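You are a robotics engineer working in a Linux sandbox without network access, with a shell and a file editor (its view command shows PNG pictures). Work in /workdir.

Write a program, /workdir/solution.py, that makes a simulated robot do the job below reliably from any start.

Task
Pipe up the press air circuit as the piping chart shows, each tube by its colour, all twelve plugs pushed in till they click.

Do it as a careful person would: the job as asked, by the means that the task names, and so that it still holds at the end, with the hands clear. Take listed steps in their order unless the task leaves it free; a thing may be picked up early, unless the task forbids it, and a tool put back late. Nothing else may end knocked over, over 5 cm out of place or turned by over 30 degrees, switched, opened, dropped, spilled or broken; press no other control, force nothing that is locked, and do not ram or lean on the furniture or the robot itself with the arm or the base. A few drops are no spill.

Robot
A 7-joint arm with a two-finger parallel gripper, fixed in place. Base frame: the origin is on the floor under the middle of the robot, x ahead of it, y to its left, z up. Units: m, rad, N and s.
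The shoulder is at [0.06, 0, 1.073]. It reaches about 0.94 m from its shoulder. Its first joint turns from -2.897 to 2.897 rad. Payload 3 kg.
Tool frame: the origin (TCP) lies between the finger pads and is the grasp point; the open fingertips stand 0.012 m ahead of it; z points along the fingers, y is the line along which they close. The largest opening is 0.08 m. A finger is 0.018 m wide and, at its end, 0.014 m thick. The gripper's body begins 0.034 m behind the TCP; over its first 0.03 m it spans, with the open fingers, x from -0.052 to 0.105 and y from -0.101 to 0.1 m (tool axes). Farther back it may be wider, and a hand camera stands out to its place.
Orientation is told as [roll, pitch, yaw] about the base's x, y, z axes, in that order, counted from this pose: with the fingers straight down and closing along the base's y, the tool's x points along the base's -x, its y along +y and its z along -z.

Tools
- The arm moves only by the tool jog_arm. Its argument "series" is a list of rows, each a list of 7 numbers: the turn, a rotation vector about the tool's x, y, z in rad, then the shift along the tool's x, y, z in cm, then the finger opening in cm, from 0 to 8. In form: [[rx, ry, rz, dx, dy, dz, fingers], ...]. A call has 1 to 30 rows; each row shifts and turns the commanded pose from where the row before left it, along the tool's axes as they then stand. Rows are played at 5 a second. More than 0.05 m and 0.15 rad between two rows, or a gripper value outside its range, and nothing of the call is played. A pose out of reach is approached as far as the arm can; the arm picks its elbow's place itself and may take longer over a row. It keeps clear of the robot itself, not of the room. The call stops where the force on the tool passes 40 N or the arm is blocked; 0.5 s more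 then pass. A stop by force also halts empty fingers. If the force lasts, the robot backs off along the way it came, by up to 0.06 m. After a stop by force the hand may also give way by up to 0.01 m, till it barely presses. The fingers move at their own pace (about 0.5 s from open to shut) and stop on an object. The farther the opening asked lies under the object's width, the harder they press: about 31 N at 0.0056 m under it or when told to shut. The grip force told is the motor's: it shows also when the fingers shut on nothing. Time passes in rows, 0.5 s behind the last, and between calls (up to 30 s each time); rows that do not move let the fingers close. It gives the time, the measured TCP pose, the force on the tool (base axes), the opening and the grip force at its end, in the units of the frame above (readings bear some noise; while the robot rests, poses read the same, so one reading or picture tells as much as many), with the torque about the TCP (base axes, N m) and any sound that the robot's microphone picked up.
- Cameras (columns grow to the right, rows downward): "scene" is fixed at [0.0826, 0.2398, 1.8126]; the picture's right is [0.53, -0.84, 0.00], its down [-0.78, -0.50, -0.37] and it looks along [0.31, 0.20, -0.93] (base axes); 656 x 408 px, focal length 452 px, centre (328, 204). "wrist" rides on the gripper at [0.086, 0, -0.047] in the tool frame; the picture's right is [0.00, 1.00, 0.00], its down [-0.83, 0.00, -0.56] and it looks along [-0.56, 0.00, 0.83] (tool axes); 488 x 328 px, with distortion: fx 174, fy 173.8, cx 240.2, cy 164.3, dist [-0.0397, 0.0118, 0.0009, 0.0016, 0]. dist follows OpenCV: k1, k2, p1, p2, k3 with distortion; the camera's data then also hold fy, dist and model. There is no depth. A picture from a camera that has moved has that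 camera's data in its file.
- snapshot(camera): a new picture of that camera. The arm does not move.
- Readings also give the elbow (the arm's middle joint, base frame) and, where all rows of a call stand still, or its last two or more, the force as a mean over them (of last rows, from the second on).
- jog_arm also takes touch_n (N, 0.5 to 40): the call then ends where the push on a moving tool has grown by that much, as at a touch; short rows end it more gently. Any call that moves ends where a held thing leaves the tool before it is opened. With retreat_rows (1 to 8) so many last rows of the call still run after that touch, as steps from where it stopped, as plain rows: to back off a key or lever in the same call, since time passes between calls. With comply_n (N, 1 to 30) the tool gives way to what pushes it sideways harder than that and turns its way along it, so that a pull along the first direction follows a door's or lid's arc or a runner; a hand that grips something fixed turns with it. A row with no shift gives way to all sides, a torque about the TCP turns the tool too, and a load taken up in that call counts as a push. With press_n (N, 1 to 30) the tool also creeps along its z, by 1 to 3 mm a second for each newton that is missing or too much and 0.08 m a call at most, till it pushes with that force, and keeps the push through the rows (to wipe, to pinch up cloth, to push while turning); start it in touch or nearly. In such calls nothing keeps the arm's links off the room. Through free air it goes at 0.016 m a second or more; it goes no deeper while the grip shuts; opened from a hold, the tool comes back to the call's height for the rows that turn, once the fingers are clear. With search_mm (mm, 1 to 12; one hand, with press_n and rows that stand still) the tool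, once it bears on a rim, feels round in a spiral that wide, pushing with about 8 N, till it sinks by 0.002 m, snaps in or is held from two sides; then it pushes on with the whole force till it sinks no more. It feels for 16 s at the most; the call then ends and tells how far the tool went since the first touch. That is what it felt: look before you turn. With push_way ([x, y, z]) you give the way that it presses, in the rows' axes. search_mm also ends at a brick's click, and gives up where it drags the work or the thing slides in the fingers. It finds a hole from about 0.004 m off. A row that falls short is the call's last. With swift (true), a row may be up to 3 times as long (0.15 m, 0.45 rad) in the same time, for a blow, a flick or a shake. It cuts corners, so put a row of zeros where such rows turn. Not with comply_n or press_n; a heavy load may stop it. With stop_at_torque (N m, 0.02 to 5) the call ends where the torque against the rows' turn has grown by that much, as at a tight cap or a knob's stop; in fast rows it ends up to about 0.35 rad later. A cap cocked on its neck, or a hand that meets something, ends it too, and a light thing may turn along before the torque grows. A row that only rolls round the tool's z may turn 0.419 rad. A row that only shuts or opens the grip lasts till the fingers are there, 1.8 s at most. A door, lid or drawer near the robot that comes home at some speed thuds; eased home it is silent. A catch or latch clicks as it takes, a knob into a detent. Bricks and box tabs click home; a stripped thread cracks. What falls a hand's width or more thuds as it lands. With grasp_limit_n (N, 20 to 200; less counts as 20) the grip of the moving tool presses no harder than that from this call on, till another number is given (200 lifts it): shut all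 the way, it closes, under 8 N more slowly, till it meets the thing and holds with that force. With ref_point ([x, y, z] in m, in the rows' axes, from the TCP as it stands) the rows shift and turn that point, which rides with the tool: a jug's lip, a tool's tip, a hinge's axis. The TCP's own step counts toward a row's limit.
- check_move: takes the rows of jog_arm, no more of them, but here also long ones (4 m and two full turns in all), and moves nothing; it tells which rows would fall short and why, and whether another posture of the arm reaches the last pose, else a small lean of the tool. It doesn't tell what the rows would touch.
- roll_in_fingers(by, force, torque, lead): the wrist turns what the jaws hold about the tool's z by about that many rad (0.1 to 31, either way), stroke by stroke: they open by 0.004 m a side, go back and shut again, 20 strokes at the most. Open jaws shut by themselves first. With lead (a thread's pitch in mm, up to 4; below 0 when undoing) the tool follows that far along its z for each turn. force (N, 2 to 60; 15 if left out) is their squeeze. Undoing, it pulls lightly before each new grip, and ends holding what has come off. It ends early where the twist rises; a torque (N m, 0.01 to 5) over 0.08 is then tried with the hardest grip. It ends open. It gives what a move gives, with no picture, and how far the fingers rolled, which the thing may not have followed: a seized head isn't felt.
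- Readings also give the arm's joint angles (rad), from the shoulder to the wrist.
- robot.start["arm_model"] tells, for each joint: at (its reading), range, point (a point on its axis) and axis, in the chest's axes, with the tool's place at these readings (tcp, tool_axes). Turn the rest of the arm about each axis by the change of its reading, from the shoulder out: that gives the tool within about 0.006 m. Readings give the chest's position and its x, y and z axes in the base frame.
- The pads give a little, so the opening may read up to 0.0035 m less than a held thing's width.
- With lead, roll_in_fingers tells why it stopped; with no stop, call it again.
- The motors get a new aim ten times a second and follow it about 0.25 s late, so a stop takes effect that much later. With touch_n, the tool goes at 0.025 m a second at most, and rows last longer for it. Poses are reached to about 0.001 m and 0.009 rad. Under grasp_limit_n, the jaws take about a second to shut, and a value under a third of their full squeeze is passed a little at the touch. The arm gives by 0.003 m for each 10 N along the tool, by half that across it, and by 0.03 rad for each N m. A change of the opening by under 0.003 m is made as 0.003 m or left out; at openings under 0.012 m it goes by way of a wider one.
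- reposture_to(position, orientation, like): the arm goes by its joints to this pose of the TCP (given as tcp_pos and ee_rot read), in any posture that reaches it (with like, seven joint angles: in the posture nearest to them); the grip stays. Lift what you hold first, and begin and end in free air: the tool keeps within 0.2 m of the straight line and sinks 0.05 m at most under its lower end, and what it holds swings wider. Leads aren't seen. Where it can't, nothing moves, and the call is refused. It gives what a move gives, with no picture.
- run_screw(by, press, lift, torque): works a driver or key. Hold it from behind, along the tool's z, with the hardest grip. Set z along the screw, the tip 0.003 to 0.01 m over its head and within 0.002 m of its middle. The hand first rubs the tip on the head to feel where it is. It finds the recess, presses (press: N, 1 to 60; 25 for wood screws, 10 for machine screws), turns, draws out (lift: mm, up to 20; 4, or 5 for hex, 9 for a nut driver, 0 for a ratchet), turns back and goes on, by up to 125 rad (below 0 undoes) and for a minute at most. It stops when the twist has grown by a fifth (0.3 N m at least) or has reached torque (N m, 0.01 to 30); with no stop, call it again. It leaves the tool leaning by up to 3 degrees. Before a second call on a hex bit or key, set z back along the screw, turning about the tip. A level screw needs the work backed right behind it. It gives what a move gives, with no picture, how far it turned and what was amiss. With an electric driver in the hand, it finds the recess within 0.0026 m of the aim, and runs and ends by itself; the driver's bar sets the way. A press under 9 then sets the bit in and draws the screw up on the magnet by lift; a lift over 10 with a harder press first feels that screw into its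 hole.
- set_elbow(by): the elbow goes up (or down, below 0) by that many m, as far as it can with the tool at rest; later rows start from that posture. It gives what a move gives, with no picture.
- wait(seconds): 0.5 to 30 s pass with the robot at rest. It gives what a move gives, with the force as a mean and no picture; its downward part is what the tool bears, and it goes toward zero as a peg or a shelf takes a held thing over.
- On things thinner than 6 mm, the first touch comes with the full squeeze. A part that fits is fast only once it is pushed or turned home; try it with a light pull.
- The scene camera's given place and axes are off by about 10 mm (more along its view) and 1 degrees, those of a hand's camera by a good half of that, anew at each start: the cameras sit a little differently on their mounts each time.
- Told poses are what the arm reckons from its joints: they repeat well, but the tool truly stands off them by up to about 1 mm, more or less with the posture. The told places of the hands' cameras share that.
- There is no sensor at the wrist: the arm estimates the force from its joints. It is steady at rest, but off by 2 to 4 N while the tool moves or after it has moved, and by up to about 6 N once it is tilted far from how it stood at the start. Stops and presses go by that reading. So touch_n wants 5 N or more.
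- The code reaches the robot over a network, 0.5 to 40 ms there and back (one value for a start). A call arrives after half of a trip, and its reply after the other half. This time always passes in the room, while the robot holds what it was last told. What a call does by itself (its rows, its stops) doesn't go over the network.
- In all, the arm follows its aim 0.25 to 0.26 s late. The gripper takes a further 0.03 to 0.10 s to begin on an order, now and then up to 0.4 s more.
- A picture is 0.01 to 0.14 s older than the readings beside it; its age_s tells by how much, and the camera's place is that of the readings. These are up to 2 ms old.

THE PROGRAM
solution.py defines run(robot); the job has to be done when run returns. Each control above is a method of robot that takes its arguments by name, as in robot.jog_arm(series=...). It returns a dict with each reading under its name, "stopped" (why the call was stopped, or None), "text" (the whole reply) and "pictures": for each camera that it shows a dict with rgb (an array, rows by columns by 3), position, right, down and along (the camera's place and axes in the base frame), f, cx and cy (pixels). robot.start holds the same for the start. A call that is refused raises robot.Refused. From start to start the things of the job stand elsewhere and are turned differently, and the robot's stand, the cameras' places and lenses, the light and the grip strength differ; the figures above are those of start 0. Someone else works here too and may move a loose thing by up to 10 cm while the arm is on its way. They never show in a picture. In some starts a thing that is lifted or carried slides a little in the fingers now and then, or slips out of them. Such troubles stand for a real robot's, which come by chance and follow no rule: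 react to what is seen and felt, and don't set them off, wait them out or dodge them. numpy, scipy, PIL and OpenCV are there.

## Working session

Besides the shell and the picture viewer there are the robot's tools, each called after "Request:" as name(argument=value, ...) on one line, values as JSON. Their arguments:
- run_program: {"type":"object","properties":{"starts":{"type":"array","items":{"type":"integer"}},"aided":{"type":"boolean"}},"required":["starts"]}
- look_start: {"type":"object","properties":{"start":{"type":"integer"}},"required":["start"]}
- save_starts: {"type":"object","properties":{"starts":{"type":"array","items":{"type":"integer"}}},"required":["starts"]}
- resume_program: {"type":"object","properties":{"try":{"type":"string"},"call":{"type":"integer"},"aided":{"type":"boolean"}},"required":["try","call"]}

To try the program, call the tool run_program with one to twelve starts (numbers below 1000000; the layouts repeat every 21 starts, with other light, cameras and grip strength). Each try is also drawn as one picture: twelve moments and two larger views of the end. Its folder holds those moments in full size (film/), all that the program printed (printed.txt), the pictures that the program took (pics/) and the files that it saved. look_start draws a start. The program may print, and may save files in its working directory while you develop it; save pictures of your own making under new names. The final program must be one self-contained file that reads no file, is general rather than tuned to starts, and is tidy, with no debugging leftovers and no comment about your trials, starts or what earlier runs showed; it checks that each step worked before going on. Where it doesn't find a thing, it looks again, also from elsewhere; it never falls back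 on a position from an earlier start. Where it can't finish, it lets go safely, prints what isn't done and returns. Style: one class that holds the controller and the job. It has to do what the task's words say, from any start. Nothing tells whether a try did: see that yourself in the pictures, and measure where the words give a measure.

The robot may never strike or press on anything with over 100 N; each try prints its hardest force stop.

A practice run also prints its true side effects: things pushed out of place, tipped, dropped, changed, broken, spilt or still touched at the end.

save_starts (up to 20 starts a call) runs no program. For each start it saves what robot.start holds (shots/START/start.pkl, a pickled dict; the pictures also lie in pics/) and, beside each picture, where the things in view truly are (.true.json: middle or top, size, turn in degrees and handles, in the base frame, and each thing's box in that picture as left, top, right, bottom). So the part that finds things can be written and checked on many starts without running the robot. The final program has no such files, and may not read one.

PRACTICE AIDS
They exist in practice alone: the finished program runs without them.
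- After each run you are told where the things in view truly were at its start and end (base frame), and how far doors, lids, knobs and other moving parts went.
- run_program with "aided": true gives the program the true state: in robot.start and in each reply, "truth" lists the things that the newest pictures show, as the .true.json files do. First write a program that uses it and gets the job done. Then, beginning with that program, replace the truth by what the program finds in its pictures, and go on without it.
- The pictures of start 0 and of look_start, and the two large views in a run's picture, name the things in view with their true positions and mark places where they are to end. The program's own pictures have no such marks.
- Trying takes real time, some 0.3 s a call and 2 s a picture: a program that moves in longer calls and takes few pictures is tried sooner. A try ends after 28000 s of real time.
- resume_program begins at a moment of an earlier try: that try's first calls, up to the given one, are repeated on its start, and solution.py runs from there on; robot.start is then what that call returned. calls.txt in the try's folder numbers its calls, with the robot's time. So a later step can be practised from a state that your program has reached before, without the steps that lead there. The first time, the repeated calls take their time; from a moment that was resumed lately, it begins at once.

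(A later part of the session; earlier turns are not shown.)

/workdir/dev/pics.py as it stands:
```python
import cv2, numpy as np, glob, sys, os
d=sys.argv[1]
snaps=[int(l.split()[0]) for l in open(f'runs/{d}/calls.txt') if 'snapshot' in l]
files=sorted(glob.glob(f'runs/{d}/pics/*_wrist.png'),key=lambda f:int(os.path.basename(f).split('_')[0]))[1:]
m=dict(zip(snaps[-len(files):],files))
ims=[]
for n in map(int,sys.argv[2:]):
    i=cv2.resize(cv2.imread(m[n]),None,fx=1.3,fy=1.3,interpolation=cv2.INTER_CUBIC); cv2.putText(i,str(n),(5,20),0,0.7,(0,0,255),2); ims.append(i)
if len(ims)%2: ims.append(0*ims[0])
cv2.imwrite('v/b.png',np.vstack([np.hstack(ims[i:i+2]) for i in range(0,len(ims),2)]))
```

```bash
cd /workdir && cat dev/meas.py | head -40; ls runs/028_start14/measure_04* runs/028_start15/measure_02*;  sed -n '/ 498  721.3/,/ 551  790.6/p' runs/028_start14/log.txt | grep tap | sed 's/.*depth//' | cut -c1-22 | tr '\n' ' '; grep -A8 "MEASURE green" runs/028_start14/log.txt | sed -n 10,22p | cut -c1-140
```

```text
import sys,pickle,time,re,os; sys.path.insert(0,'/workdir')
from main import *
np.set_printoptions(suppress=True,precision=1,linewidth=200)
tiles=[]
for f in sys.argv[1:]:
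    d=pickle.load(open(f,'rb')); plug=d['plug']; colour=d['colour']; point=grip_point(plug)
    grid=level_grid(point[0]+np.array([-0.07,0.07]),point[1]+np.array([-0.07,0.07]),PLUG_RADIUS,0.0004)
    col=[];outl=[];t0=time.time()
    for v in d['views']:
        v.rgb=v.rgb.astype(np.float32)
        m=tube_masks(v,grid,-0.325); im=np.clip(sample(v,grid)[0]*1.2,0,255)[...,::-1].astype(np.uint8).copy()
        body=ndimage.binary_fill_holes(drop_specks(ndimage.binary_closing(m[colour],iterations=2),300))
        e=sharp_edges(v,grid,body); outl.append((v.place,e)); ij=np.round((e-grid[0,0,:2])/0.0004).astype(int); im[ij[:,0],ij[:,1]]=(255,0,255)
        if len(outl)==1: seen=[p for p in find_plugs(body,m['brass'],grid) if np.cos(p.heading - plug.heading) > 0.9 and np.linalg.norm(p.front - plug.front) < 0.025]
        col.append(im)
    r=fit_plug(seen[0] if seen else plug,outl); a=getattr(r,'alt',r)
    tr=''
    if d.get('truth') is not None and len(d['truth']):
        q=min(d['truth']-r.front,key=np.linalg.norm); tr=np.array([q@direction(r.heading),q@sideways(r.heading),q[2]])*1000
    print(f[-22:],colour,len(seen),r.front*1000,np.degrees([r.heading,r.pitch]),int(r.cover),'alt',round(a.front[2]*1000,1),np.degrees(a.pitch).round(1),int(a.cover),tr,round(time.time()-t0,1))
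    for im,(eye,_) in zip(col,outl):
        ang=np.linspace(0,2*np.pi,20)[:,None]; ax=plug_axis(r); sd=sideways(r.heading); c=np.cos(ang)*sd+np.sin(ang)*np.cross(ax,sd)
        b=np.vstack([r.front+al*ax+ra*c for al,ra in SLEEVE_RINGS]); fl=(eye+(b-eye)*(eye[2]-PLUG_RADIUS)/(eye[2]-b[:,2:]))[:,:2]
        h=cv2.convexHull(np.int32(np.round((fl-grid[0,0,:2])[:,::-1]/0.0004*16))); cv2.polylines(im,[h],True,(255,255,0),1,shift=4)
    tiles.append(np.vstack([cv2.resize(im[100:-100,100:-100][::-1,::-1],None,fx=1.4,fy=1.4) for im in col]))
while len(tiles)%min(9,len(tiles)): tiles.append(np.zeros_like(tiles[0]))
cv2.imwrite('/workdir/v/a.png',np.vstack([np.hstack(tiles[i:i+9]) for i in range(0,min(len(tiles),27),9)]))
runs/028_start14/measure_0423.pkl
runs/028_start14/measure_0462.pkl
runs/028_start14/measure_0493.pkl
runs/028_start15/measure_0225.pkl
runs/028_start15/measure_0279.pkl
 -0.89 [3.   0.41] [-0  -0.39 [ 1.09 -1.19] [  -0.39 [0.1  0.11] [ 0  -0.18 [ 0.17 -1.99] [  0.17 [ 0.39 -3.49] [   -0.25 [-0.04 -0.89] [  -0.18 [0.17 2.11] [ 0  -0.04 [1.16 1.21] [ 0  0.88 [ 0.24 -5.19] [   -0.04 [ 1.3  -0.29] [  0.10 [ 1.16 -2.29] [   0.18 [-1.31 -1.39] [   1.09 [ 0.74 -5.99] [-  0.39 [0.46 3.91] [ 0.  0.39 [-0.39  0.91] [   3.07 [ 0.6  -7.79] [   0.46 [-0.46 -2.69] [   1.09 [ 0.46 -4.29] [   0.53 [-0.82 -0.29] [   0.53 [0.17 6.41] [-0.  3.14 [ 0.39 -8.49] [   0.74 [ 2.08 -1.29] [   0.81 [ 1.45 -3.99] [   0.67 [0.88 3.51] [ 0.  2.08 [ 0.46 -7.19] [  --
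[ 565  820.1] MEASURE green [-170.    -90.61    7.  ] 60.0
[ 569  826.0] FIT [-168.95  -87.98    7.  ] [58.52  0.  ] 271 truth 
[ 571  830.5] LOWER [-178.5 -103.5   14.9   58.5   18.9    0. ] [-0.  -0.4 -0.8  0.1 -0.1  0.1] [-0.4  0.6  2. ] 
[ 572  831.8] HELD [-178.6 -103.8   14.1   58.6   18.9    0.1] [-26.81   0.    16.64] 18.9 0.0128 26.6 Q [ 0.16  0.67  0.39  2.16  0.29  0.2
[ 572  831.8] LAY green -0.32 [ 0.01 30.  ]
[ 574  841.5] INSERT [ -30.7 -320.    43.1    0.    18.9    0. ] [-14.3   0.2  -1.4   0.1   0.1  -0.1] [0.4 1.1 1.8] 0.0128 Q [-0.01  1.01  
[ 578  845.6]  tap [3.38 1.3 ] depth 0.99 [3.  1.4] [ 0.04 -0.23  0.  ] [-12.2   2.5   3.5] 0.0128
[ 584  851.3]  tap [ 0.88 -0.85] depth 7.71 [ 0.53 -0.6 ] [ 0.04 -0.17  0.  ] [-11.1   3.5   1.9] 0.0128
[ 588  854.2] HEARD snap
--
[ 599  866.5] MEASURE green [-282.92 -185.97    7.  ] 138.0
[ 603  875.2] FIT [-283.62 -187.09    7.  ] [139.96   0.  ] 227 truth 
```

```bash
cd /workdir && python dev/pics.py 028_start14 491 493; cp v/b.png v/c.png; python dev/pics.py 028_start15 277 279; python -c "
import cv2,numpy as np
cv2.imwrite('v/b.png',np.vstack([cv2.imread('v/c.png'),cv2.imread('v/b.png')]))"
```

```text
(no output)
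```

View /workdir/v/b.png

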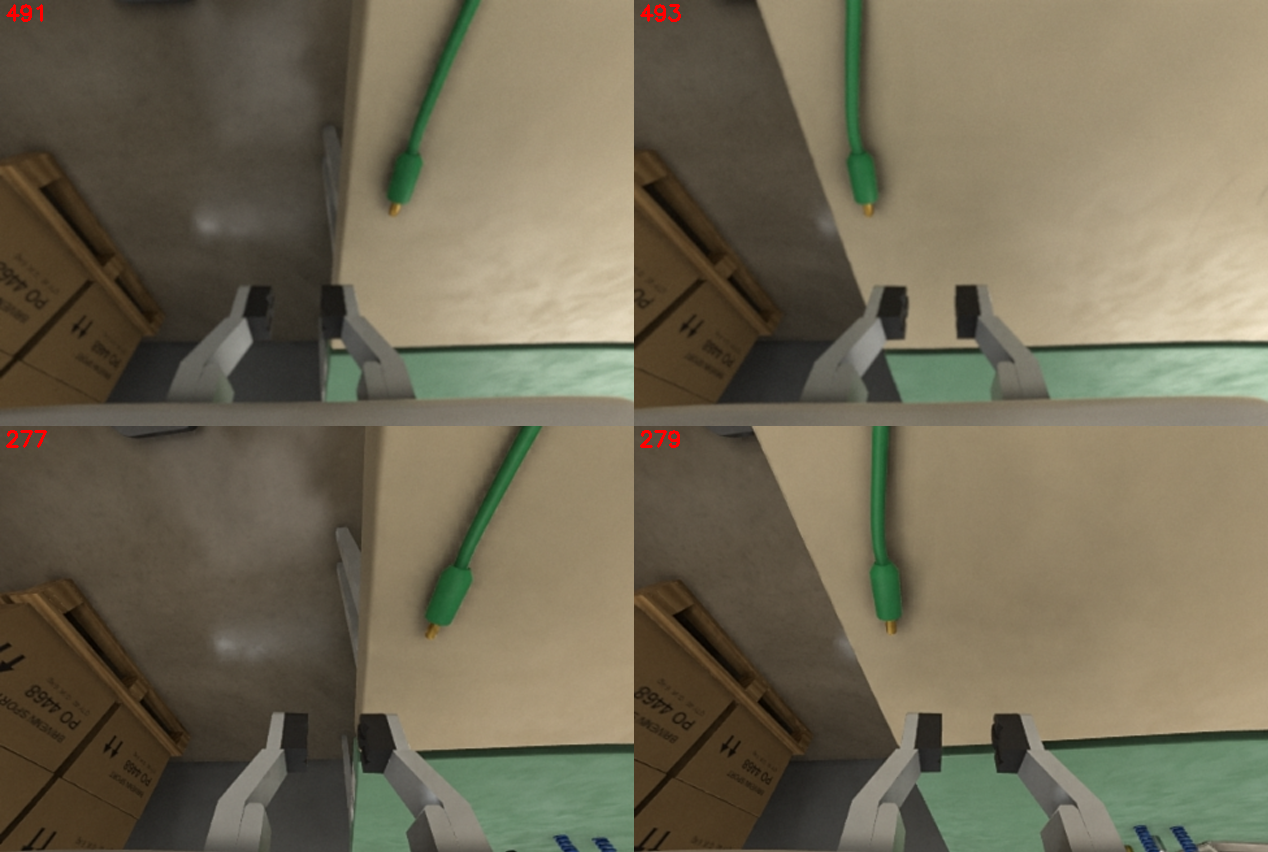

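```bash
cd /workdir && ls && wc -l main.py && cat mk.sh && sed -n 1,330p main.py
```

```text
dev
main.py
mk.sh
pics
runs
shots
solution.py
start0
t.py
t3.py
v
1244 main.py
#!/bin/bash
cd /workdir && cat main.py dev/tail.py $1 > solution.py && python -c "import ast;ast.parse(open('solution.py').read())"
"""Pipe up the press air circuit: six coloured tubes, twelve push-in plugs.

The work is planned in a bench frame: the origin lies on the table under the middle of the row of
ports, x points into the ports, y to the left along the row and z up. A pose of the hand is
[x, y, z, heading, tilt, roll]; at heading 0 and a positive tilt the fingers lean toward the ports.
"""
from types import SimpleNamespace

import cv2
import numpy as np
from scipy import ndimage
from scipy.optimize import least_squares
from scipy.spatial import cKDTree
from scipy.spatial.transform import Rotation

COLOURS = ("red", "yellow", "blue", "green", "black", "white")

# The chart leans back behind the row. It is measured to the right and up from the middle of its line of ports.
CHART_LEAN = np.radians(30)
CHART_Z = 0.152
CHART_BOXES = ((-0.113, -0.041), (-0.026, 0.026), (0.041, 0.113))
CHART_BOX_HEIGHT = 0.082
CHART_PORTS = np.array([-184, -149.5, -98, -77.5, -57, -12, 12, 57, 77.5, 98, 149.5, 184]) / 1000
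CHART_INKS = np.array([[0.82, 0.26, 0.26], [1.03, 0.89, 0.32], [0.28, 0.52, 0.96],
                       [0.28, 0.62, 0.41], [0.22, 0.22, 0.23], [1.08, 1.1, 1.15]])

# The row of blocks; ports are listed from left to right.
BENCH_HEIGHT = 0.74
PORT_NAMES = ("ram cylinder DOWN", "ram cylinder UP", "ram valve A", "ram valve B", "ram valve P",
              "manifold RAM", "manifold TRAY", "tray valve P", "tray valve A", "tray valve B",
              "tray cylinder IN", "tray cylinder OUT")
PORT_Y = np.array([0.320, 0.260, 0.171, 0.135, 0.099, 0.021, -0.021, -0.099, -0.135, -0.171, -0.260, -0.320])
PORT_Z = 0.036
BLOCKS = ((0, 1), (2, 3, 4), (5, 6), (7, 8, 9), (10, 11))
VALVE_Y = 0.135

# A plug, measured along its axis from the front of its sleeve.
PLUG_RADIUS = 0.007
SLEEVE_RINGS = ((0.0, PLUG_RADIUS), (-0.024, PLUG_RADIUS), (-0.029, 0.004))
STEM = 0.0122
GRIP_BACK = 0.0155
SEATED_GAP = 0.0028

# A tail is a tube with one plug in: its length from the back of that plug, and how far it straightens once laid.
TAIL_LENGTH = 0.29
TAIL_SPRING = 0.19

# The hand.
SHOULDER = np.array([0.06, 0.0, 1.073])
FINGERS_DOWN = np.diag([-1.0, 1.0, -1.0])
HAND_BOXES = (((-0.032, 0.032), (-0.102, 0.102), (-0.11, -0.034)),
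              ((-0.052, -0.032), (-0.03, 0.03), (-0.11, -0.049)),
              ((0.068, 0.108), (-0.025, 0.025), (-0.075, -0.034)))
HAND_POINTS = np.array([[x, y, z] for bx, by, bz in HAND_BOXES
                        for x in bx for y in np.linspace(*by, 5) for z in np.linspace(*bz, 4)])
FINGER_THICK = 0.014
STRETCH = 0.70
WRIST_TURN = np.radians([-110.0, 200.0])
WORK_TILT = 0.33
JAW = 0.022
PRESS_RISES = (0.0008, 0.002, -0.0005)
TRAVEL_Z = 0.12
HANG_Z = 0.30
REST = np.array([-0.2, 0.0, 0.36, 0.0, 0.0, 0.0])

UP = np.array([0.0, 0.0, 1.0])


class Setback(Exception):
    """A step did not work; the table has to be looked at again."""


# ---------------------------------------------------------------- geometry

def direction(heading):
    return np.array([np.cos(heading), np.sin(heading), 0.0])


def sideways(heading):
    return direction(heading + np.pi / 2)


def turn_z(angle):
    return np.array([direction(angle), sideways(angle), UP]).T


def unwrap(angle, lowest):
    return (angle - lowest) % (2 * np.pi) + lowest


def hand_axes(pose):
    return Rotation.from_euler("ZXY", [pose[3], pose[5], -pose[4]]).as_matrix() @ FINGERS_DOWN


def hand_pose(point, heading, tilt, roll=0.0):
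    return np.array([*point, heading, tilt, roll], float)


def shifted(pose, shift):
    return pose + np.r_[shift, 0.0, 0.0, 0.0]


def at_height(pose, z):
    return shifted(pose, (z - pose[2]) * UP)


def tip_depth(tilt):
    """How far the lowest edge of the fingertips lies under the TCP."""
    return 0.012 * np.cos(tilt) + 0.009 * abs(np.sin(tilt))


def tube_grasp(point, heading):
    """The pose that takes a tube from above with the very fingertips, so as to leave any tube under it."""
    return at_height(hand_pose(point, heading, 0.0), tip_depth(0.0) + max(0.0006, point[2] - 0.0042))


def clears_blocks(pose):
    """Whether the hand's body stays off the blocks, their fittings and the chart behind them."""
    x, y, z = (pose[:3] + HAND_POINTS @ hand_axes(pose).T).T
    limit = np.where(z < 0.075, -0.005, np.where(z < 0.118, 0.012, 0.04 + 0.3 * z))
    return bool(np.all((x < limit) | (np.abs(y) > 0.40)))


def tail_point(port, slant, length=TAIL_LENGTH):
    """The place and heading, at some length, of a tube that curves out of a port to end at that slant to the left."""
    turn = slant * (length / TAIL_LENGTH) ** 0.6
    return np.array([-0.03, PORT_Y[port], 0.0]) + length * np.cos(0.3 * turn) * direction(np.pi - turn), np.pi - 1.5 * turn


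def cheapest(options):
    return min(options, key=lambda option: option[0])


def points_in_box(points, centre, heading, along, across):
    """How many of the points lie in a rectangle that is laid out along a heading."""
    rel = points - centre[:2]
    a, b = rel @ direction(heading)[:2], rel @ sideways(heading)[:2]
    return int(np.sum((a > along[0]) & (a < along[1]) & (np.abs(b) < across)))


# ---------------------------------------------------------------- pictures

def make_view(picture):
    u, _, vt = np.linalg.svd(np.array([picture["right"], picture["down"], picture["along"]], float).T)
    lens = np.array([[picture["f"], 0, picture["cx"]], [0, picture.get("fy", picture["f"]), picture["cy"]], [0, 0, 1.0]])
    return SimpleNamespace(rgb=picture["rgb"].astype(np.float32), lens=lens,
                           dist=np.array(picture.get("dist", np.zeros(5)), float),
                           told_axes=u @ vt, told_place=np.array(picture["position"], float),
                           last_row=picture["rgb"].shape[0] - 1)


def place_view(view, origin, yaw, mount):
    """Express the camera in the bench frame, corrected by how it sits on its mount."""
    back = turn_z(-yaw)
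    view.axes = back @ view.told_axes @ cv2.Rodrigues(np.array(mount[:3]))[0]
    view.place = back @ (view.told_place + view.told_axes @ mount[3:] - origin)
    return view


def project(view, points):
    q = (points - view.place) @ view.axes
    x, y = np.moveaxis(np.clip(q[..., :2] / np.maximum(q[..., 2:], 1e-4), -2.5, 2.5), -1, 0)
    k1, k2, p1, p2, k3 = view.dist
    r2 = x * x + y * y
    gain = 1 + r2 * (k1 + r2 * (k2 + r2 * k3))
    bent = np.stack([x * gain + 2 * p1 * x * y + p2 * (r2 + 2 * x * x),
                     y * gain + p1 * (r2 + 2 * y * y) + 2 * p2 * x * y], -1)
    return bent * np.diag(view.lens)[:2] + view.lens[:2, 2]


def cast(view, pixels, axis, value):
    """Where the rays through the pixels meet the plane on which one coordinate has that value."""
    flat = cv2.undistortPoints(np.array(pixels, float).reshape(-1, 1, 2), view.lens, view.dist).reshape(-1, 2)
    rays = np.c_[flat, np.ones(len(flat))] @ view.axes.T
    return view.place + rays * ((value - view.place[axis]) / rays[:, axis])[:, None]


def sample(view, points):
    """The colours seen at a grid of points, and which of them show in the picture short of the fingers."""
    u, v = np.moveaxis(project(view, points).astype(np.float32), -1, 0)
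    seen = (u >= 0) & (u <= view.rgb.shape[1] - 1) & (v >= 0) & (v <= view.last_row)
    return cv2.remap(view.rgb, u, v, cv2.INTER_LINEAR), seen


def level_grid(xs, ys, z, cell):
    x, y = np.meshgrid(np.arange(*xs, cell), np.arange(*ys, cell), indexing="ij")
    return np.stack([x, y, np.full_like(x, z)], -1)


def grid_round(point, span, z, cell):
    return level_grid((point[0] - span, point[0] + span), (point[1] - span, point[1] + span), z, cell)


def along_rays(eye, points, z):
    """The points at a height on the lines from the eye through the given points."""
    return eye + (points - eye) * ((eye[2] - z) / (eye[2] - points[..., 2]))[..., None]


def block_masks(rgb):
    """Pixels painted like the blue valve, the red manifold and the green valve."""
    r, g, b = np.moveaxis(rgb + 8, -1, 0)
    return (b > 1.25 * r) & (b > 1.1 * g), (r > 1.8 * g) & (r > 1.8 * b), (g > 1.15 * r) & (g > 1.12 * b)


def spot_row(view, shoulder):
    """A rough place and heading of the row, from its three coloured blocks; None if they don't show."""
    cell = 0.005
    grid = grid_round(shoulder, 1.1, 0.055, cell)
    blue, red, green = (cv2.blur(m.astype(np.float32), (9, 9)) for m in block_masks(sample(view, grid)[0]))
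    cells = np.argwhere((red > 0.2) & (np.linalg.norm(grid[..., :2] - shoulder[:2], axis=2) < 0.92))
    best = (0.45, None)
    for heading in np.radians(np.arange(0, 360, 3)) if len(cells) else ():
        def share(paint, x, y):
            step = (x * direction(heading) + y * sideways(heading))[:2] / cell
            return ndimage.map_coordinates(paint, (cells + step).T, order=1)
        score = np.cbrt(share(red, 0, 0) * np.prod(
            [sum(share(paint, 0, side * VALVE_Y + dy) for dy in (-0.03, 0, 0.03)) / 3
             * (1 - share(paint, -0.09, side * VALVE_Y)) for paint, side in ((blue, 1), (green, -1))], 0))
        if score.max() > best[0]:
            best = (score.max(), (grid[tuple(cells[score.argmax()])] * [1, 1, 0] - 0.02 * direction(heading), heading))
    return best[1]


def find_rings(view, span):
    """The pixels at the middles of the brass port rings, sought on the plane of the blocks' faces."""
    cell = 0.0005
    y, z = np.meshgrid(np.arange(-0.42, 0.42, cell), np.arange(PORT_Z - span, PORT_Z + span, cell))
    r, g, b = cv2.split(sample(view, np.stack([np.zeros_like(y), y, z], -1))[0])
    brass = np.clip((np.minimum(r, 1.4 * g) - 1.25 * b) / (r + 15), 0, 0.5)
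    dx, dy = np.meshgrid(np.arange(-24, 25), np.arange(-24, 25))
    radius = np.hypot(dx, dy) * cell

    def band_mean(image, inner, outer):
        band = ((radius >= inner) & (radius <= outer)).astype(np.float32)
        return cv2.filter2D(image, -1, band / band.sum())

    score = (np.clip(band_mean(brass, 0.0045, 0.007) - band_mean(brass, 0.0095, 0.012), 0, 1)
             * np.clip(1 - band_mean(r, 0, 0.0022) / (band_mean(r, 0.0045, 0.007) + 1), 0, 1))
    rim = (radius > 0.0048) & (radius < 0.006)
    found = []
    for row, col in np.argwhere((score == ndimage.maximum_filter(score, 25)) & (score > 0.015)):
        middle = np.array([col, row], float)
        for _ in range(6):
            patch = cv2.getRectSubPix(r, radius.shape, tuple(middle))
            dark = np.clip(0.85 * np.median(patch[rim]) - patch, 0, None) * (radius < 0.005)
            middle += np.array([np.sum(dark * dx), np.sum(dark * dy)]) / (dark.sum() + 1e-6)
        around = cv2.getRectSubPix(brass, radius.shape, tuple(middle))[rim]
        if np.hypot(*(middle - [col, row])) < 4 and np.percentile(around, 10) > 0.4 * np.median(around):
            found.append((score[row, col], 0.0, y[0, 0] + middle[0] * cell, z[0, 0] + middle[1] * cell))
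    if len(found) < 3:
        return np.zeros((0, 2))
    found = np.array(found)
    return project(view, found[found[:, 0] > 0.35 * np.sort(found[:, 0])[-3], 1:])


def match_row(view):
    """The middle and heading of the row from the pattern of its rings; None if too few of them fit."""
    pixels = find_rings(view, 0.07)
    if len(pixels) < 8:
        return None
    rings = cast(view, pixels, 2, PORT_Z)[:, :2] @ [1, 1j]
    first, second = np.triu_indices(len(PORT_Y), 3)
    best = (7.0, None)
    for p in rings:
        for q in rings:
            for a, scale in zip(first, (p - q) / (PORT_Y[first] - PORT_Y[second])):
                if abs(abs(scale) - 1) < 0.08 and abs(np.angle(scale / 1j)) < 0.35:
                    middle = p - scale * PORT_Y[a]
                    miss = np.abs((middle + scale * PORT_Y)[:, None] - rings).min(1)
                    score = np.clip(1 - (miss / 0.008) ** 2, 0, 1).sum()
                    if score > best[0]:
                        best = (score, (np.array([middle.real, middle.imag, 0.0]), np.angle(scale / 1j)))
    return best[1]


def chart_points(place, right, up):
    """Points of the chart; its place is [x, y, heading], and many places may be given at once."""
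    x, y, heading = np.moveaxis(np.array(place, float)[..., None, :], -1, 0)
    flat = x + 1j * y + (up * np.sin(CHART_LEAN) - 1j * right) * np.exp(1j * heading)
    return np.stack([flat.real, flat.imag, np.broadcast_to(CHART_Z + up * np.cos(CHART_LEAN), flat.shape)], -1)


def read_chart(view):
    """The colour in which each port is drawn; None unless the chart shows clearly."""
    paints = cv2.GaussianBlur(np.dstack(block_masks(view.rgb)).astype(np.float32), (0, 0), 1.0)
    rises = np.linspace(0.008, CHART_BOX_HEIGHT - 0.004, 8)
    probes = np.array([(side + way * 0.002 * sign, up, box, sign) for box, sides in enumerate(CHART_BOXES)
                       for side, way in zip(sides, (1, -1)) for sign in (1, -1) for up in rises])

    def scores(places):
        u, v = np.moveaxis(project(view, chart_points(places, probes[:, 0], probes[:, 1])), -1, 0)
        seen = ndimage.map_coordinates(paints, [v, u, np.broadcast_to(probes[:, 2], u.shape)], order=1)
        return 2 * np.mean(seen * probes[:, 3], -1)

    places = np.mgrid[0.12:0.33:0.01, -0.3:0.3:0.004, -0.4:0.41:0.1].reshape(3, -1).T
    place = places[scores(places).argmax()]
    for zoom in (1.0, 0.5, 0.25):
        places = place + zoom * np.mgrid[-5:6, -5:6, -5:6].reshape(3, -1).T * [0.003, 0.001, 0.025]
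        place = places[scores(places).argmax()]
    right, up = np.meshgrid(np.linspace(-0.002, 0.002, 3), np.linspace(-0.002, 0.002, 3))
    lines = np.array([sample(view, chart_points([place], port + right.ravel(), up.ravel()))[0].mean((0, 1))
                      for port in CHART_PORTS])
    paper = np.median(sample(view, chart_points([place], np.linspace(-0.19, 0.19, 50), -0.125))[0][0], 0)
    tints = np.log((lines + 5) / (paper + 5))[:, None] - np.log(CHART_INKS)
    inks = np.linalg.norm(tints - 0.4 * tints.mean(-1, keepdims=True), axis=-1).argmin(1)
    if scores([place])[0] < 0.3 or np.any(np.bincount(inks, minlength=6) != 2):
        return None
    return tuple(COLOURS[ink] for ink in inks)


def find_edge(view):
    """How far before the blocks the table's top ends."""
    grid = level_grid((-0.42, -0.2), (-0.25, 0.25), 0.0, 0.001)
    rgb, seen = sample(view, grid)
    rise = ndimage.gaussian_filter1d(rgb.sum(-1), 1.5, axis=0, order=1) * ndimage.binary_erosion(seen, iterations=6)
    return grid[np.median(rise, axis=1).argmax(), 0, 0]


def tube_masks(view, grid, edge):
    """For each colour, the cells of a level grid that show it, judged against the table round them."""
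    rgb, seen = sample(view, grid)
    behind = along_rays(view.place, grid, 0.0)[..., 0]
    seen &= behind < -0.002
    table = seen & (behind > edge + 0.003)
    step = max(1, round(0.004 / (grid[1, 0, 0] - grid[0, 0, 0])))
    if not table[::step, ::step].any():
        return {name: np.zeros_like(seen) for name in (*COLOURS, "brass")}
    coarse, bare = rgb[::step, ::step], table[::step, ::step]
    tint = np.log(coarse + 6) - np.log(coarse[..., 1:2] + 6)
    bare = bare & (np.linalg.norm(tint - np.median(tint[bare], 0), axis=-1) < 0.15)
```

```bash
cd /workdir && sed -n 330,800p main.py
```

```text
    bare = bare & (np.linalg.norm(tint - np.median(tint[bare], 0), axis=-1) < 0.15)
    nearest = ndimage.distance_transform_edt(~ndimage.binary_erosion(bare, border_value=1),
                                             return_distances=False, return_indices=True)
    ground = ndimage.median_filter(coarse[tuple(nearest)], (13, 13, 1), mode="mirror")
    ground = cv2.resize(cv2.blur(ground, (3, 3)), rgb.shape[1::-1])
    r, g, b = np.moveaxis(np.log((rgb + 6) / (ground + 6)), -1, 0)
    warm, cool, light = r - g, b - g, (r + g + b) / 3
    gold = (cool < -0.42) & (np.abs(warm) < 0.45)
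    masks = {"red": (warm > 0.36) & (cool > -0.35), "blue": (cool - warm > 0.55) & (cool > 0.17),
             "green": (warm < -0.28) & (cool < 0.1), "yellow": gold & (g > -0.22) & (warm < 0.16)}
    masks["brass"] = gold & ~masks["yellow"]
    plain = table & ~np.any(list(masks.values()), 0)
    masks["black"] = plain & (light < -0.58)
    masks["white"] = plain & (cool - 0.5 * warm > 0.10) & (light > -0.02 + 0.5 * np.maximum(cool - warm - 0.35, 0))
    core = np.ones((round(0.75 * step),) * 2, bool)
    masks["white"] = ndimage.binary_opening(masks["white"], core)
    return {name: mask & seen for name, mask in masks.items()}


def drop_specks(mask, least):
    _, labels, stats, _ = cv2.connectedComponentsWithStats(mask.astype(np.uint8))
    return mask & (stats[:, cv2.CC_STAT_AREA] >= least)[labels]


def find_plugs(mask, brass, grid):
    """The sleeves in one colour's mask, best first, each as the place of its front and its heading."""
    cell = grid[1, 0, 0] - grid[0, 0, 0]
    soft, gold = (ndimage.gaussian_filter(m.astype(np.float32), 0.001 / cell) for m in (mask, brass))
    thick = ndimage.gaussian_filter(soft, 0.004 / cell)
    headings = np.radians(np.arange(0, 360, 6))
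    nudges = level_grid((-0.006, 0.0061), (-0.006, 0.0061), 0, 0.001)[..., :2].reshape(-1, 2) @ [1, 1j]
    plugs = []
    for peak in np.argwhere((thick == ndimage.maximum_filter(thick, round(0.025 / cell))) & (thick > 0.68)):
        middles = grid[tuple(peak)][:2] @ [1, 1j] + nudges

        def share(image, alongs, acrosses):
            spots = np.add.outer(np.array(alongs), 1j * np.array(acrosses)).ravel() / 1000
            at = middles[:, None, None] + np.exp(1j * headings)[:, None] * spots - grid[0, 0, :2] @ [1, 1j]
            return ndimage.map_coordinates(image, [at.real / cell, at.imag / cell], order=1).mean(-1)

        score = (share(soft, (-10, -5, 0, 5, 10), (-4.5, 0, 4.5)) - share(soft, (-10, -5, 0, 5, 10), (-10, 10))
                 - 0.4 * share(soft, (15, -20), (-5.5, 5.5)) - 0.3 * share(soft, (28, 32), (-3, 0, 3))
                 + 0.3 * share(soft, (-17, -22, -28), (0,)) + 0.2 * share(gold, (16, 20), (0,)))
        i, j = np.unravel_index(score.argmax(), score.shape)
        front = np.array([middles[i].real, middles[i].imag, PLUG_RADIUS]) + 0.012 * direction(headings[j])
        if score.max() > 0.8 and all(np.linalg.norm(front - p.front) > 0.012 for p in plugs):
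            plugs.append(SimpleNamespace(front=front, heading=headings[j], pitch=0.0, score=score.max()))
    return sorted(plugs, key=lambda p: -p.score)


def plug_axis(plug):
    return np.cos(plug.pitch) * direction(plug.heading) + np.sin(plug.pitch) * UP


def grip_point(plug):
    return plug.front - GRIP_BACK * plug_axis(plug)


def sharp_edges(view, grid, mask):
    """The points of a fine level grid, on or beside a mask, at which the picture has a sharp edge."""
    rgb = sample(view, grid)[0]
    even = np.clip(cv2.GaussianBlur(rgb, (0, 0), 1.0) * 170 / np.percentile(rgb[..., 1], 75), 0, 255)
    edges = cv2.Canny(even.astype(np.uint8), 50, 80, L2gradient=True) > 0
    return grid[edges & (ndimage.distance_transform_edt(~mask) < 12)]


def outline_gaps(plug, eye, points):
    """How many millimetres points of a level plane lie outside the sleeve's outline, as seen from the eye."""
    if not len(points):
        return np.zeros(0)
    axis, side = plug_axis(plug), sideways(plug.heading)
    angles = np.linspace(0, 2 * np.pi, 20, endpoint=False)[:, None]
    circle = np.cos(angles) * side + np.sin(angles) * np.cross(axis, side)
    body = np.vstack([plug.front + along * axis + radius * circle for along, radius in SLEEVE_RINGS])
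    flat = 1000 * along_rays(eye, body, points[0, 2])[:, :2]
    hull = flat[cv2.convexHull(np.float32(flat), returnPoints=False).ravel()] @ [1, 1j]
    sides = np.roll(hull, -1) - hull
    return (-(1000 * points[:, :2] @ [[1], [1j]] - hull) / (sides / np.abs(sides))).imag.max(1)


def outline_cover(plug, outlines):
    return sum(np.exp(-(outline_gaps(plug, *outline) / 0.6) ** 2).sum() for outline in outlines)


def fit_plug(plug, outlines):
    """Fit the sleeve to edge points, given with their camera's place for each view.

    The plug is taken to lie flat unless it fits clearly better with its front or its rear raised.
    """
    def posed(x):
        front, rear = x[3:] if len(x) > 3 else (0.0, 0.0)
        return SimpleNamespace(front=np.r_[x[:2], PLUG_RADIUS + front], heading=x[2],
                               pitch=np.arctan2(front - rear, -SLEEVE_RINGS[1][0]))

    def fit(*lifts):
        eye = outlines[0][0]
        x = np.r_[(plug.front + (eye - plug.front) * sum(lifts[:1]) / eye[2])[:2], plug.heading, lifts]
        for gate in (4.0, 2.0, 1.2):
            near = [(eye, points[np.abs(outline_gaps(posed(x), eye, points)) < gate]) for eye, points in outlines]
            if min(len(points) for _, points in near) < 30:
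                break
            x = least_squares(lambda x: np.concatenate([outline_gaps(posed(x), *outline) for outline in near]), x,
                              loss="cauchy", f_scale=gate / 4, x_scale=[1, 1, 50, 1, 1][:len(x)],
                              bounds=([-9, -9, -99, 0, 0][:len(x)], np.inf)).x
        fitted = posed(x)
        fitted.cover = outline_cover(fitted, outlines)
        return fitted

    flat = fit()
    raised = max((fit(*lifts) for lifts in ((0.0005, 0.002), (0.006, 0.006), (0.006, 0.001), (0.001, 0.006), (0.014, 0.014))),
                 key=lambda fitted: fitted.cover)
    return raised if raised.cover > 1.15 * flat.cover else flat


def port_gap(view, port, colour, edge):
    """How far a sleeve stands off its port, from where it narrows; infinite if no plug of that colour is in."""
    cell = 0.0005
    grid = level_grid((-0.11, 0.0), PORT_Y[port] + np.array([-0.05, 0.05]), PORT_Z, cell)
    root = (np.abs(grid[..., 0] + 0.034) < 0.008) & (np.abs(grid[..., 1] - PORT_Y[port]) < 0.002)
    if tube_masks(view, grid, edge)[colour][root].mean() < 0.3:
        return np.inf
    strip = level_grid((-0.048, -0.021), PORT_Y[port] + np.array([-0.012, 0.0121]), PORT_Z, cell)
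    tones = np.log(sample(view, strip)[0] + 6)
    sleeve = np.median(tones[-4:, 14:-14], (0, 1))
    beside = np.median(tones[:, np.r_[-6:6]], 1)[:, None]
    widths = cell * np.sum(np.linalg.norm(tones - sleeve, axis=-1) < np.linalg.norm(tones - beside, axis=-1), 1)
    return cell * np.sum(widths > 1.4 * PLUG_RADIUS) - 0.007


# ---------------------------------------------------------------- controller and job

class PressPiping:
    """Drives the arm and does the job."""

    def __init__(self, robot):
        self.robot = robot
        self.reading = robot.start
        self.origin, self.yaw = BENCH_HEIGHT * UP, 0.0
        self.mount = np.zeros(6)
        self.opening = 0.08
        self.aim = self.pose()
        self.clicked = False
        self.edge = -0.32
        self.piping = None
        self.seated = []
        self.unclicked = set()
        self.pressed = []
        self.tidied = []
        self.tubes = {}
        self.failed_spots = []
        self.hole_offsets = []

    # -- the arm

    def shoulder(self):
        return turn_z(-self.yaw) @ (SHOULDER - self.origin)

    def bearing(self, point):
        rel = point[:2] - self.shoulder()[:2]
        return np.arctan2(rel[1], rel[0])

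    def pose(self):
        """The measured pose; the last joint tells which whole turn its heading is in."""
        back = turn_z(-self.yaw)
        point = back @ (np.array(self.reading["tcp_pos"]) - self.origin)
        heading, roll, lean = Rotation.from_matrix(
            back @ Rotation.from_euler("xyz", self.reading["ee_rot"]).as_matrix()).as_euler("ZXY")
        return hand_pose(point, unwrap(heading, self.bearing(point) - self.reading["joint angles"][6] - np.pi), -lean, roll)

    def wrist_heading(self, point, heading):
        return unwrap(heading, self.bearing(point) + WRIST_TURN.mean() - np.pi)

    def within_wrist(self, point, heading):
        return np.clip(heading, *(self.bearing(point) + WRIST_TURN + [0.03, -0.03]))

    def stretch(self, pose):
        """How far the wrist is from the shoulder."""
        fingers = hand_axes(pose)[:, 2]
        wrist = pose[:3] - 0.207 * fingers - self.shoulder()
        return np.hypot(wrist @ fingers, np.linalg.norm(np.cross(wrist, fingers)) - 0.088)

    def reaches(self, pose):
        return 0.25 < self.stretch(pose) < STRETCH and WRIST_TURN[0] < pose[3] - self.bearing(pose) < WRIST_TURN[1]

    def within_reach(self, pose):
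        return shifted(pose, min(0.0, STRETCH - self.stretch(pose)) * direction(self.bearing(pose)))

    def play(self, poses, step=0.045, **options):
        """Lead the commanded pose through the poses; returns why the arm stopped, if it did."""
        rows = []
        for goal in poses:
            start, change = self.aim, goal - self.aim
            count = max(1, int(np.ceil(max(np.linalg.norm(change[:3]) / step, np.linalg.norm(change[3:]) / 0.125))))
            for i in range(1, count + 1):
                axes, following = hand_axes(self.aim), start + change * i / count
                turn = Rotation.from_matrix(axes.T @ hand_axes(following)).as_rotvec()
                rows.append(np.r_[turn, 100 * axes.T @ (following - self.aim)[:3], 100 * self.opening].tolist())
                self.aim = following
        for i in range(0, len(rows), 30):
            self.reading = self.robot.jog_arm(series=rows[i:i + 30], **options)
            self.clicked |= any(word in str(self.reading.get("heard")) for word in ("snap", "click"))
            if self.reading["stopped"] or "out of reach" in self.reading["text"]:
                self.aim = self.pose()
                return self.reading["stopped"] or "the arm came to the end of its reach"
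        return None

    def move(self, *poses, step=0.045):
        """Go through free air and make sure of having arrived."""
        self.aim = self.pose()
        stopped = self.play([*map(self.within_reach, poses[:-1]), poses[-1]], step)
        miss = self.pose() - poses[-1]
        if stopped or np.linalg.norm(miss[:3]) > 0.008 or np.abs(miss[3:]).max() > 0.06:
            raise Setback(stopped or "the arm did not get there")

    def travel(self, goal):
        """Go up, across above everything on the table, round the robot's own column, and down."""
        start = self.pose()
        start, end = at_height(start, max(start[2], TRAVEL_Z)), at_height(goal, max(goal[2], TRAVEL_Z))
        middle = (start + end) / 2
        reach = [np.linalg.norm((p[:3] - self.shoulder())[:2]) for p in (start, middle, end)]
        outward = min(0.38, (reach[0] + reach[2]) / 2) - reach[1]
        detour = [shifted(middle, outward * direction(self.bearing(middle)))] if outward > 0.02 else []
        self.move(start, *detour, end, goal, goal)

    def mind_posture(self):
        """The elbow drifts round as the wrist turns, till joints run out; set it straight high over the table."""
        if abs(self.reading["joint angles"][2]) > 0.8:
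            self.aim = self.pose()
            self.play([self.within_reach(at_height(self.aim, 0.25)), REST])
            self.reading = self.robot.reposture_to(position=self.reading["tcp_pos"], orientation=self.reading["ee_rot"],
                                                   like=[self.yaw, -0.2, 0.0, 2.3, 0.0, 1.1, 0.0])

    def push_felt(self):
        return -np.dot(self.reading["wrist_force"], direction(self.yaw))

    def set_fingers(self, opening):
        self.opening = opening
        self.play([self.aim] * 3)
        return self.reading["gripper_width"]

    def lower(self, goal):
        """Go down ever more slowly to the goal or to the first touch; returns the pose reached."""
        self.aim = self.pose()
        gap = self.aim[2] - goal[2]
        rows = [at_height(goal, goal[2] + height) for height in np.r_[np.arange(gap, 0.003, -0.0025), 0.002, 0.001, 0.0]]
        if self.play(rows, touch_n=7) and self.pose()[2] > goal[2] + 0.003:
            self.play([goal], step=0.001, touch_n=7)
        return self.pose()

    def descend(self, goal):
        """Go over to a pose on the table and down to it, feeling the way from where seated plugs may be met."""
        self.move(at_height(goal, self.pose()[2]), at_height(goal, max(goal[2] + 0.018, 0.06 * (goal[0] > -0.075))))
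        return self.lower(goal)

    def look(self):
        view = place_view(make_view(self.robot.snapshot(camera="wrist")["pictures"]["wrist"]),
                          self.origin, self.yaw, self.mount)
        pose = self.pose()
        view.last_row = project(view, pose[:3] + hand_axes(pose) @ [0.009, 0.0, 0.012])[1] - 4
        return view

    def look_from(self, pose):
        self.travel(self.within_reach(pose))
        return self.look()

    def side_views(self, point, grasp, height):
        """Two pictures of a point that is to be grasped, from either side of the grasp."""
        outward = sideways(grasp[3]) * (-1 if sideways(grasp[3])[0] > 0 else 1)
        views = []
        for aside, go in ((0.06, self.travel), (-0.04, lambda goal: self.move(goal, goal))):
            station = at_height(hand_pose(point + aside * outward + 0.035 * direction(grasp[3]), grasp[3], 0.05), height)
            while not clears_blocks(station):
                station[2] += 0.01
            if not self.reaches(station):
                station = at_height(shifted(grasp, aside * outward), station[2] + 0.02)
            go(station)
            views.append(self.look())
        return views

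    # -- finding the row of ports

    def set_frame(self, point, heading):
        self.origin = self.origin + turn_z(self.yaw) @ point
        self.yaw = unwrap(self.yaw + heading, -np.pi)

    def rough_rows(self):
        """Guesses at the row, from the start's pictures and then from a look round."""
        def guess(picture):
            return spot_row(place_view(make_view(picture), self.origin, self.yaw, np.zeros(6)), self.shoulder())

        for camera in ("scene", "wrist"):
            yield guess(self.robot.start["pictures"][camera])
        for bearing in np.radians([45, 0, -45, -90, -45, 0, 45, 90]):
            heading = unwrap(bearing - self.yaw, -np.pi)
            self.travel(at_height(hand_pose(self.shoulder() + 0.38 * direction(heading), heading, 0.15), 0.36))
            for camera in ("wrist", "scene"):
                yield guess(self.robot.snapshot(camera=camera)["pictures"][camera])

    def find_row(self):
        for rough in self.rough_rows():
            if rough is None:
                continue
            self.set_frame(*rough)
            for y in (0.0, 0.06):
                match = match_row(self.look_from(hand_pose([-0.18, y, 0.22], 0.0, 0.3)))
                if match:
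                    self.set_frame(*match)
                    if self.calibrate():
                        return True
                    break
        return False

    def calibrate(self):
        """Look at the rings from many sides; solve for the row's place and the camera's mount together."""
        stations = ((-0.06, 0.26, 0.10, 0.0, 0.35, 0.0), (-0.08, 0.12, 0.12, 0.7, 0.1, 0.0),
                    (-0.06, 0.10, 0.13, -0.6, 0.55, 0.0), (-0.07, 0.0, 0.13, 0.0, 0.3, 0.4),
                    (-0.06, 0.0, 0.10, 0.0, 0.0, 0.0), (-0.06, 0.0, 0.13, 0.0, 0.6, 0.0),
                    (-0.07, 0.0, 0.13, 0.0, 0.3, -0.4), (-0.06, -0.10, 0.13, 0.6, 0.55, 0.0),
                    (-0.08, -0.12, 0.12, -0.7, 0.1, 0.0), (-0.06, -0.26, 0.10, 0.0, 0.35, 0.0))
        views = [self.look()] + [self.look_from(np.array(station)) for station in stations]
        ports = np.c_[np.zeros(12), PORT_Y, np.full(12, PORT_Z)]
        x = np.r_[self.origin, self.yaw, self.mount]
        for gate in (0.025, 0.006):
            sightings = []
            for view in views:
                pixels = find_rings(place_view(view, x[:3], x[3], x[4:]), gate + 0.015)
                if len(pixels):
                    miss = np.linalg.norm(cast(view, pixels, 0, 0.0)[:, None] - ports, axis=2)
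                    sightings.append((view, ports[miss.argmin(1)][miss.min(1) < gate], pixels[miss.min(1) < gate]))
            if sum(len(pixels) for _, _, pixels in sightings) < 30:
                return False
            fit = least_squares(lambda x: np.concatenate(
                [(project(place_view(view, x[:3], x[3], x[4:]), points) - pixels).ravel()
                 for view, points, pixels in sightings]), x, loss="soft_l1", f_scale=0.5, x_scale=0.001)
            x = fit.x
        if np.median(np.abs(fit.fun)) > 0.6:
            return False
        self.origin, self.yaw, self.mount = x[:3], x[3], x[4:]
        return True

    def study_chart(self):
        self.opening = 0.08
        for x, y, z in ((-0.02, 0.0, 0.27), (-0.02, 0.08, 0.26), (-0.02, -0.08, 0.26), (-0.06, 0.0, 0.29)):
            self.piping = read_chart(self.look_from(hand_pose([x, y, z], 0.0, 0.9)))
            if self.piping:
                return True
        return False

    # -- finding the tubes

    def ports_of(self, colour):
        """The right-hand port comes first: from there the wrist has room to turn the other plug round."""
        return [port for port in reversed(range(12)) if self.piping[port] == colour]

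    def open_ports(self, colour):
        return [port for port in self.ports_of(colour) if port not in self.seated]

    def tail_ports(self):
        return [port for port in self.seated if self.open_ports(self.piping[port])]

    def survey(self):
        """Map the table from above: where each tube lies or hangs, and its loose plugs."""
        self.opening = 0.08
        stations = (-0.28, 0.0, 0.28) if self.pose()[1] < 0 else (0.28, 0.0, -0.28)
        views = [self.look_from(hand_pose([-0.16, y, 0.22], 0.0, -0.32)) for y in stations]
        self.edge = find_edge(views[1])
        self.map_tubes(views)

    def tubes_with(self, loose_ends):
        return [colour for colour in COLOURS if len(self.open_ports(colour)) == loose_ends]

    def tube_height(self, colour, points):
        """About how high a tube runs at these points: it sinks from its ports toward the table."""
        held = [port for port in self.ports_of(colour) if port in self.seated]
        if len(held) == 1:
            return np.interp(np.hypot(points[:, 0], points[:, 1] - PORT_Y[held[0]]), (0.05, 0.2), (PORT_Z, 0.005))
        return np.full(len(points), 0.03 if held else 0.005)

    def map_tubes(self, views):
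        grid = level_grid((-0.38, 0.0), (-0.58, 0.58), 0.005, 0.001)
        eyes = np.array([view.place for view in views])

        def nearest_view(points):
            return np.abs(points[..., 1:2] - eyes[:, 1]).argmin(-1)

        layers = [tube_masks(view, grid, self.edge) for view in views]
        mosaic = {name: np.choose(nearest_view(grid), [layer[name] for layer in layers]) for name in layers[0]}
        overhead = ndimage.binary_dilation(
            np.any([mosaic[colour] & (colour not in self.tubes_with(2)) for colour in COLOURS], 0), iterations=4)
        for colour in COLOURS:
            points = [level_grid((-0.06, 0.0), PORT_Y[port] + np.array([-0.003, 0.003]), PORT_Z, 0.001).reshape(-1, 3)
                      for port in self.ports_of(colour) if port in self.seated]
            for index, (eye, layer) in enumerate(zip(eyes, layers)):
                flat = true = grid[drop_specks(layer[colour], 80)]
                for _ in range(2):
                    true = along_rays(eye, flat, self.tube_height(colour, true))
                points.append(true[nearest_view(true) == index])
            points, loose_ends = np.vstack(points), len(self.open_ports(colour))
            points = points[points[:, 0] > (-1.0 if loose_ends else -0.2)]
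            mask = drop_specks(mosaic[colour], 80)
            pieces = np.bincount(ndimage.label(mask | overhead, np.ones((3, 3)))[0][mask])
            clear_of_ports = grid[..., 0] < (-1.0, -0.07, 0.0)[loose_ends]
            plugs = find_plugs(mask & clear_of_ports, mosaic["brass"], grid)[:loose_ends]
            stem = level_grid((0.0, STEM), (-0.002, 0.0021), 0.0, 0.001).reshape(-1, 3)
            body = np.vstack([points] + [plug.front + stem @ turn_z(plug.heading).T for plug in plugs])
            self.tubes[colour] = SimpleNamespace(
                points=points, lying=body[body[:, 2] < 0.013, :2], hanging=body[body[:, 2] >= 0.013, :2],
                pieces=int(np.sum(pieces > 150)), plugs=plugs)

    def others(self, colour, kind):
        return np.vstack([getattr(tube, kind) for name, tube in self.tubes.items() if name != colour])

    def room_from(self, colour):
        """A function that gives, for points, how far the other tubes are from each, up to 0.06 m."""
        tree = cKDTree(np.vstack([self.others(colour, "lying"), self.others(colour, "hanging"), [[9.0, 9.0]]]))
        return lambda points: np.minimum(tree.query(np.atleast_2d(points)[:, :2])[0], 0.06)

    def failures_at(self, point):
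        return sum(np.linalg.norm(point[:2] - spot[:2]) < 0.015 for spot in self.failed_spots)

    def blocked(self, colour, point, heading):
        """Whether another tube is where the open fingers come down astride a point."""
        across = JAW / 2 + FINGER_THICK
        return (points_in_box(self.others(colour, "lying"), point, heading, (-0.011, 0.011), across) > 8
                or points_in_box(self.others(colour, "hanging"), point, heading, (-0.022, 0.008), across + 0.008) > 8)

    def grasp_cost(self, colour, point, pose):
        """How awkward it is to grasp at a point; None if the hand can't get there or has failed there twice."""
        if not (self.reaches(pose) and clears_blocks(pose)) or self.failures_at(point) >= 2:
            return None
        lying, hanging, heading = self.others(colour, "lying"), self.others(colour, "hanging"), pose[3]
        return (0.7 * (points_in_box(lying, point, heading, (-0.016, 0.016), JAW / 2 + FINGER_THICK + 0.005) > 8)
                + 1.5 * (points_in_box(hanging, point, heading, (-0.12, -0.07), 0.025) > 8)
                + 0.5 * (points_in_box(hanging, point, heading, (-0.05, 0.03), 0.1) > 8)
                + 2.0 * self.failures_at(point))

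    def plug_grasp(self, colour, plug):
        """The pose that takes a plug from behind, as low as the table allows.

        At the end of the wrist's range the hand may stand a little askew: the fingers turn the plug as they shut.
        """
        point, tilt = grip_point(plug), min(WORK_TILT + plug.pitch, WORK_TILT + 0.03)
        second = len(self.open_ports(colour)) == 1
        heading = unwrap(plug.heading, -0.6) if second else self.wrist_heading(point, plug.heading)
        pose = hand_pose(point, np.clip(self.within_wrist(point, heading), heading - 0.25, heading + 0.25), tilt)
        depth = max(0.004, (tip_depth(tilt) + 0.0006 - point[2]) / np.cos(tilt))
        return shifted(pose, -depth * hand_axes(pose)[:, 2])

    # -- choosing what to do next

    def tail_slants(self, colour, port):
        """Slants at which a tube may run out of a port, each with how ill its far plug would lie there; best first."""
        room, choices = self.room_from(colour), []
        for slant in np.radians(np.arange(12, 58, 3)):
            front, heading = tail_point(port, slant)
            if self.reaches(hand_pose(front, heading, WORK_TILT)):
                free = room(front - np.outer([0.005, 0.015, 0.03], direction(heading))).min()
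                choices.append((40 * max(0.045 - free, 0.0) + 0.5 * abs(slant - 0.5), slant))
        return sorted(choices) or [(2.0, 0.5)]

    def starting_cost(self, colour):
        """How ill it suits to begin with a tube: better one that lies on top, near the blocks, with room for its tail."""
        tube, (right, left) = self.tubes[colour], self.ports_of(colour)
        encloses = any(left < self.ports_of(other)[0] < right for other in self.tubes_with(2))
        crowded = self.tail_slants(colour, right)[0][0]
        return 2.0 * min(tube.pieces - 1, 2) + 1.5 * crowded + 0.5 * encloses - 8 * tube.lying[:, 0].min()

    def take(self, *colours):
        """Connect the handiest loose plug of these colours; False if none can be taken."""
        choices = []
        for colour in colours:
```

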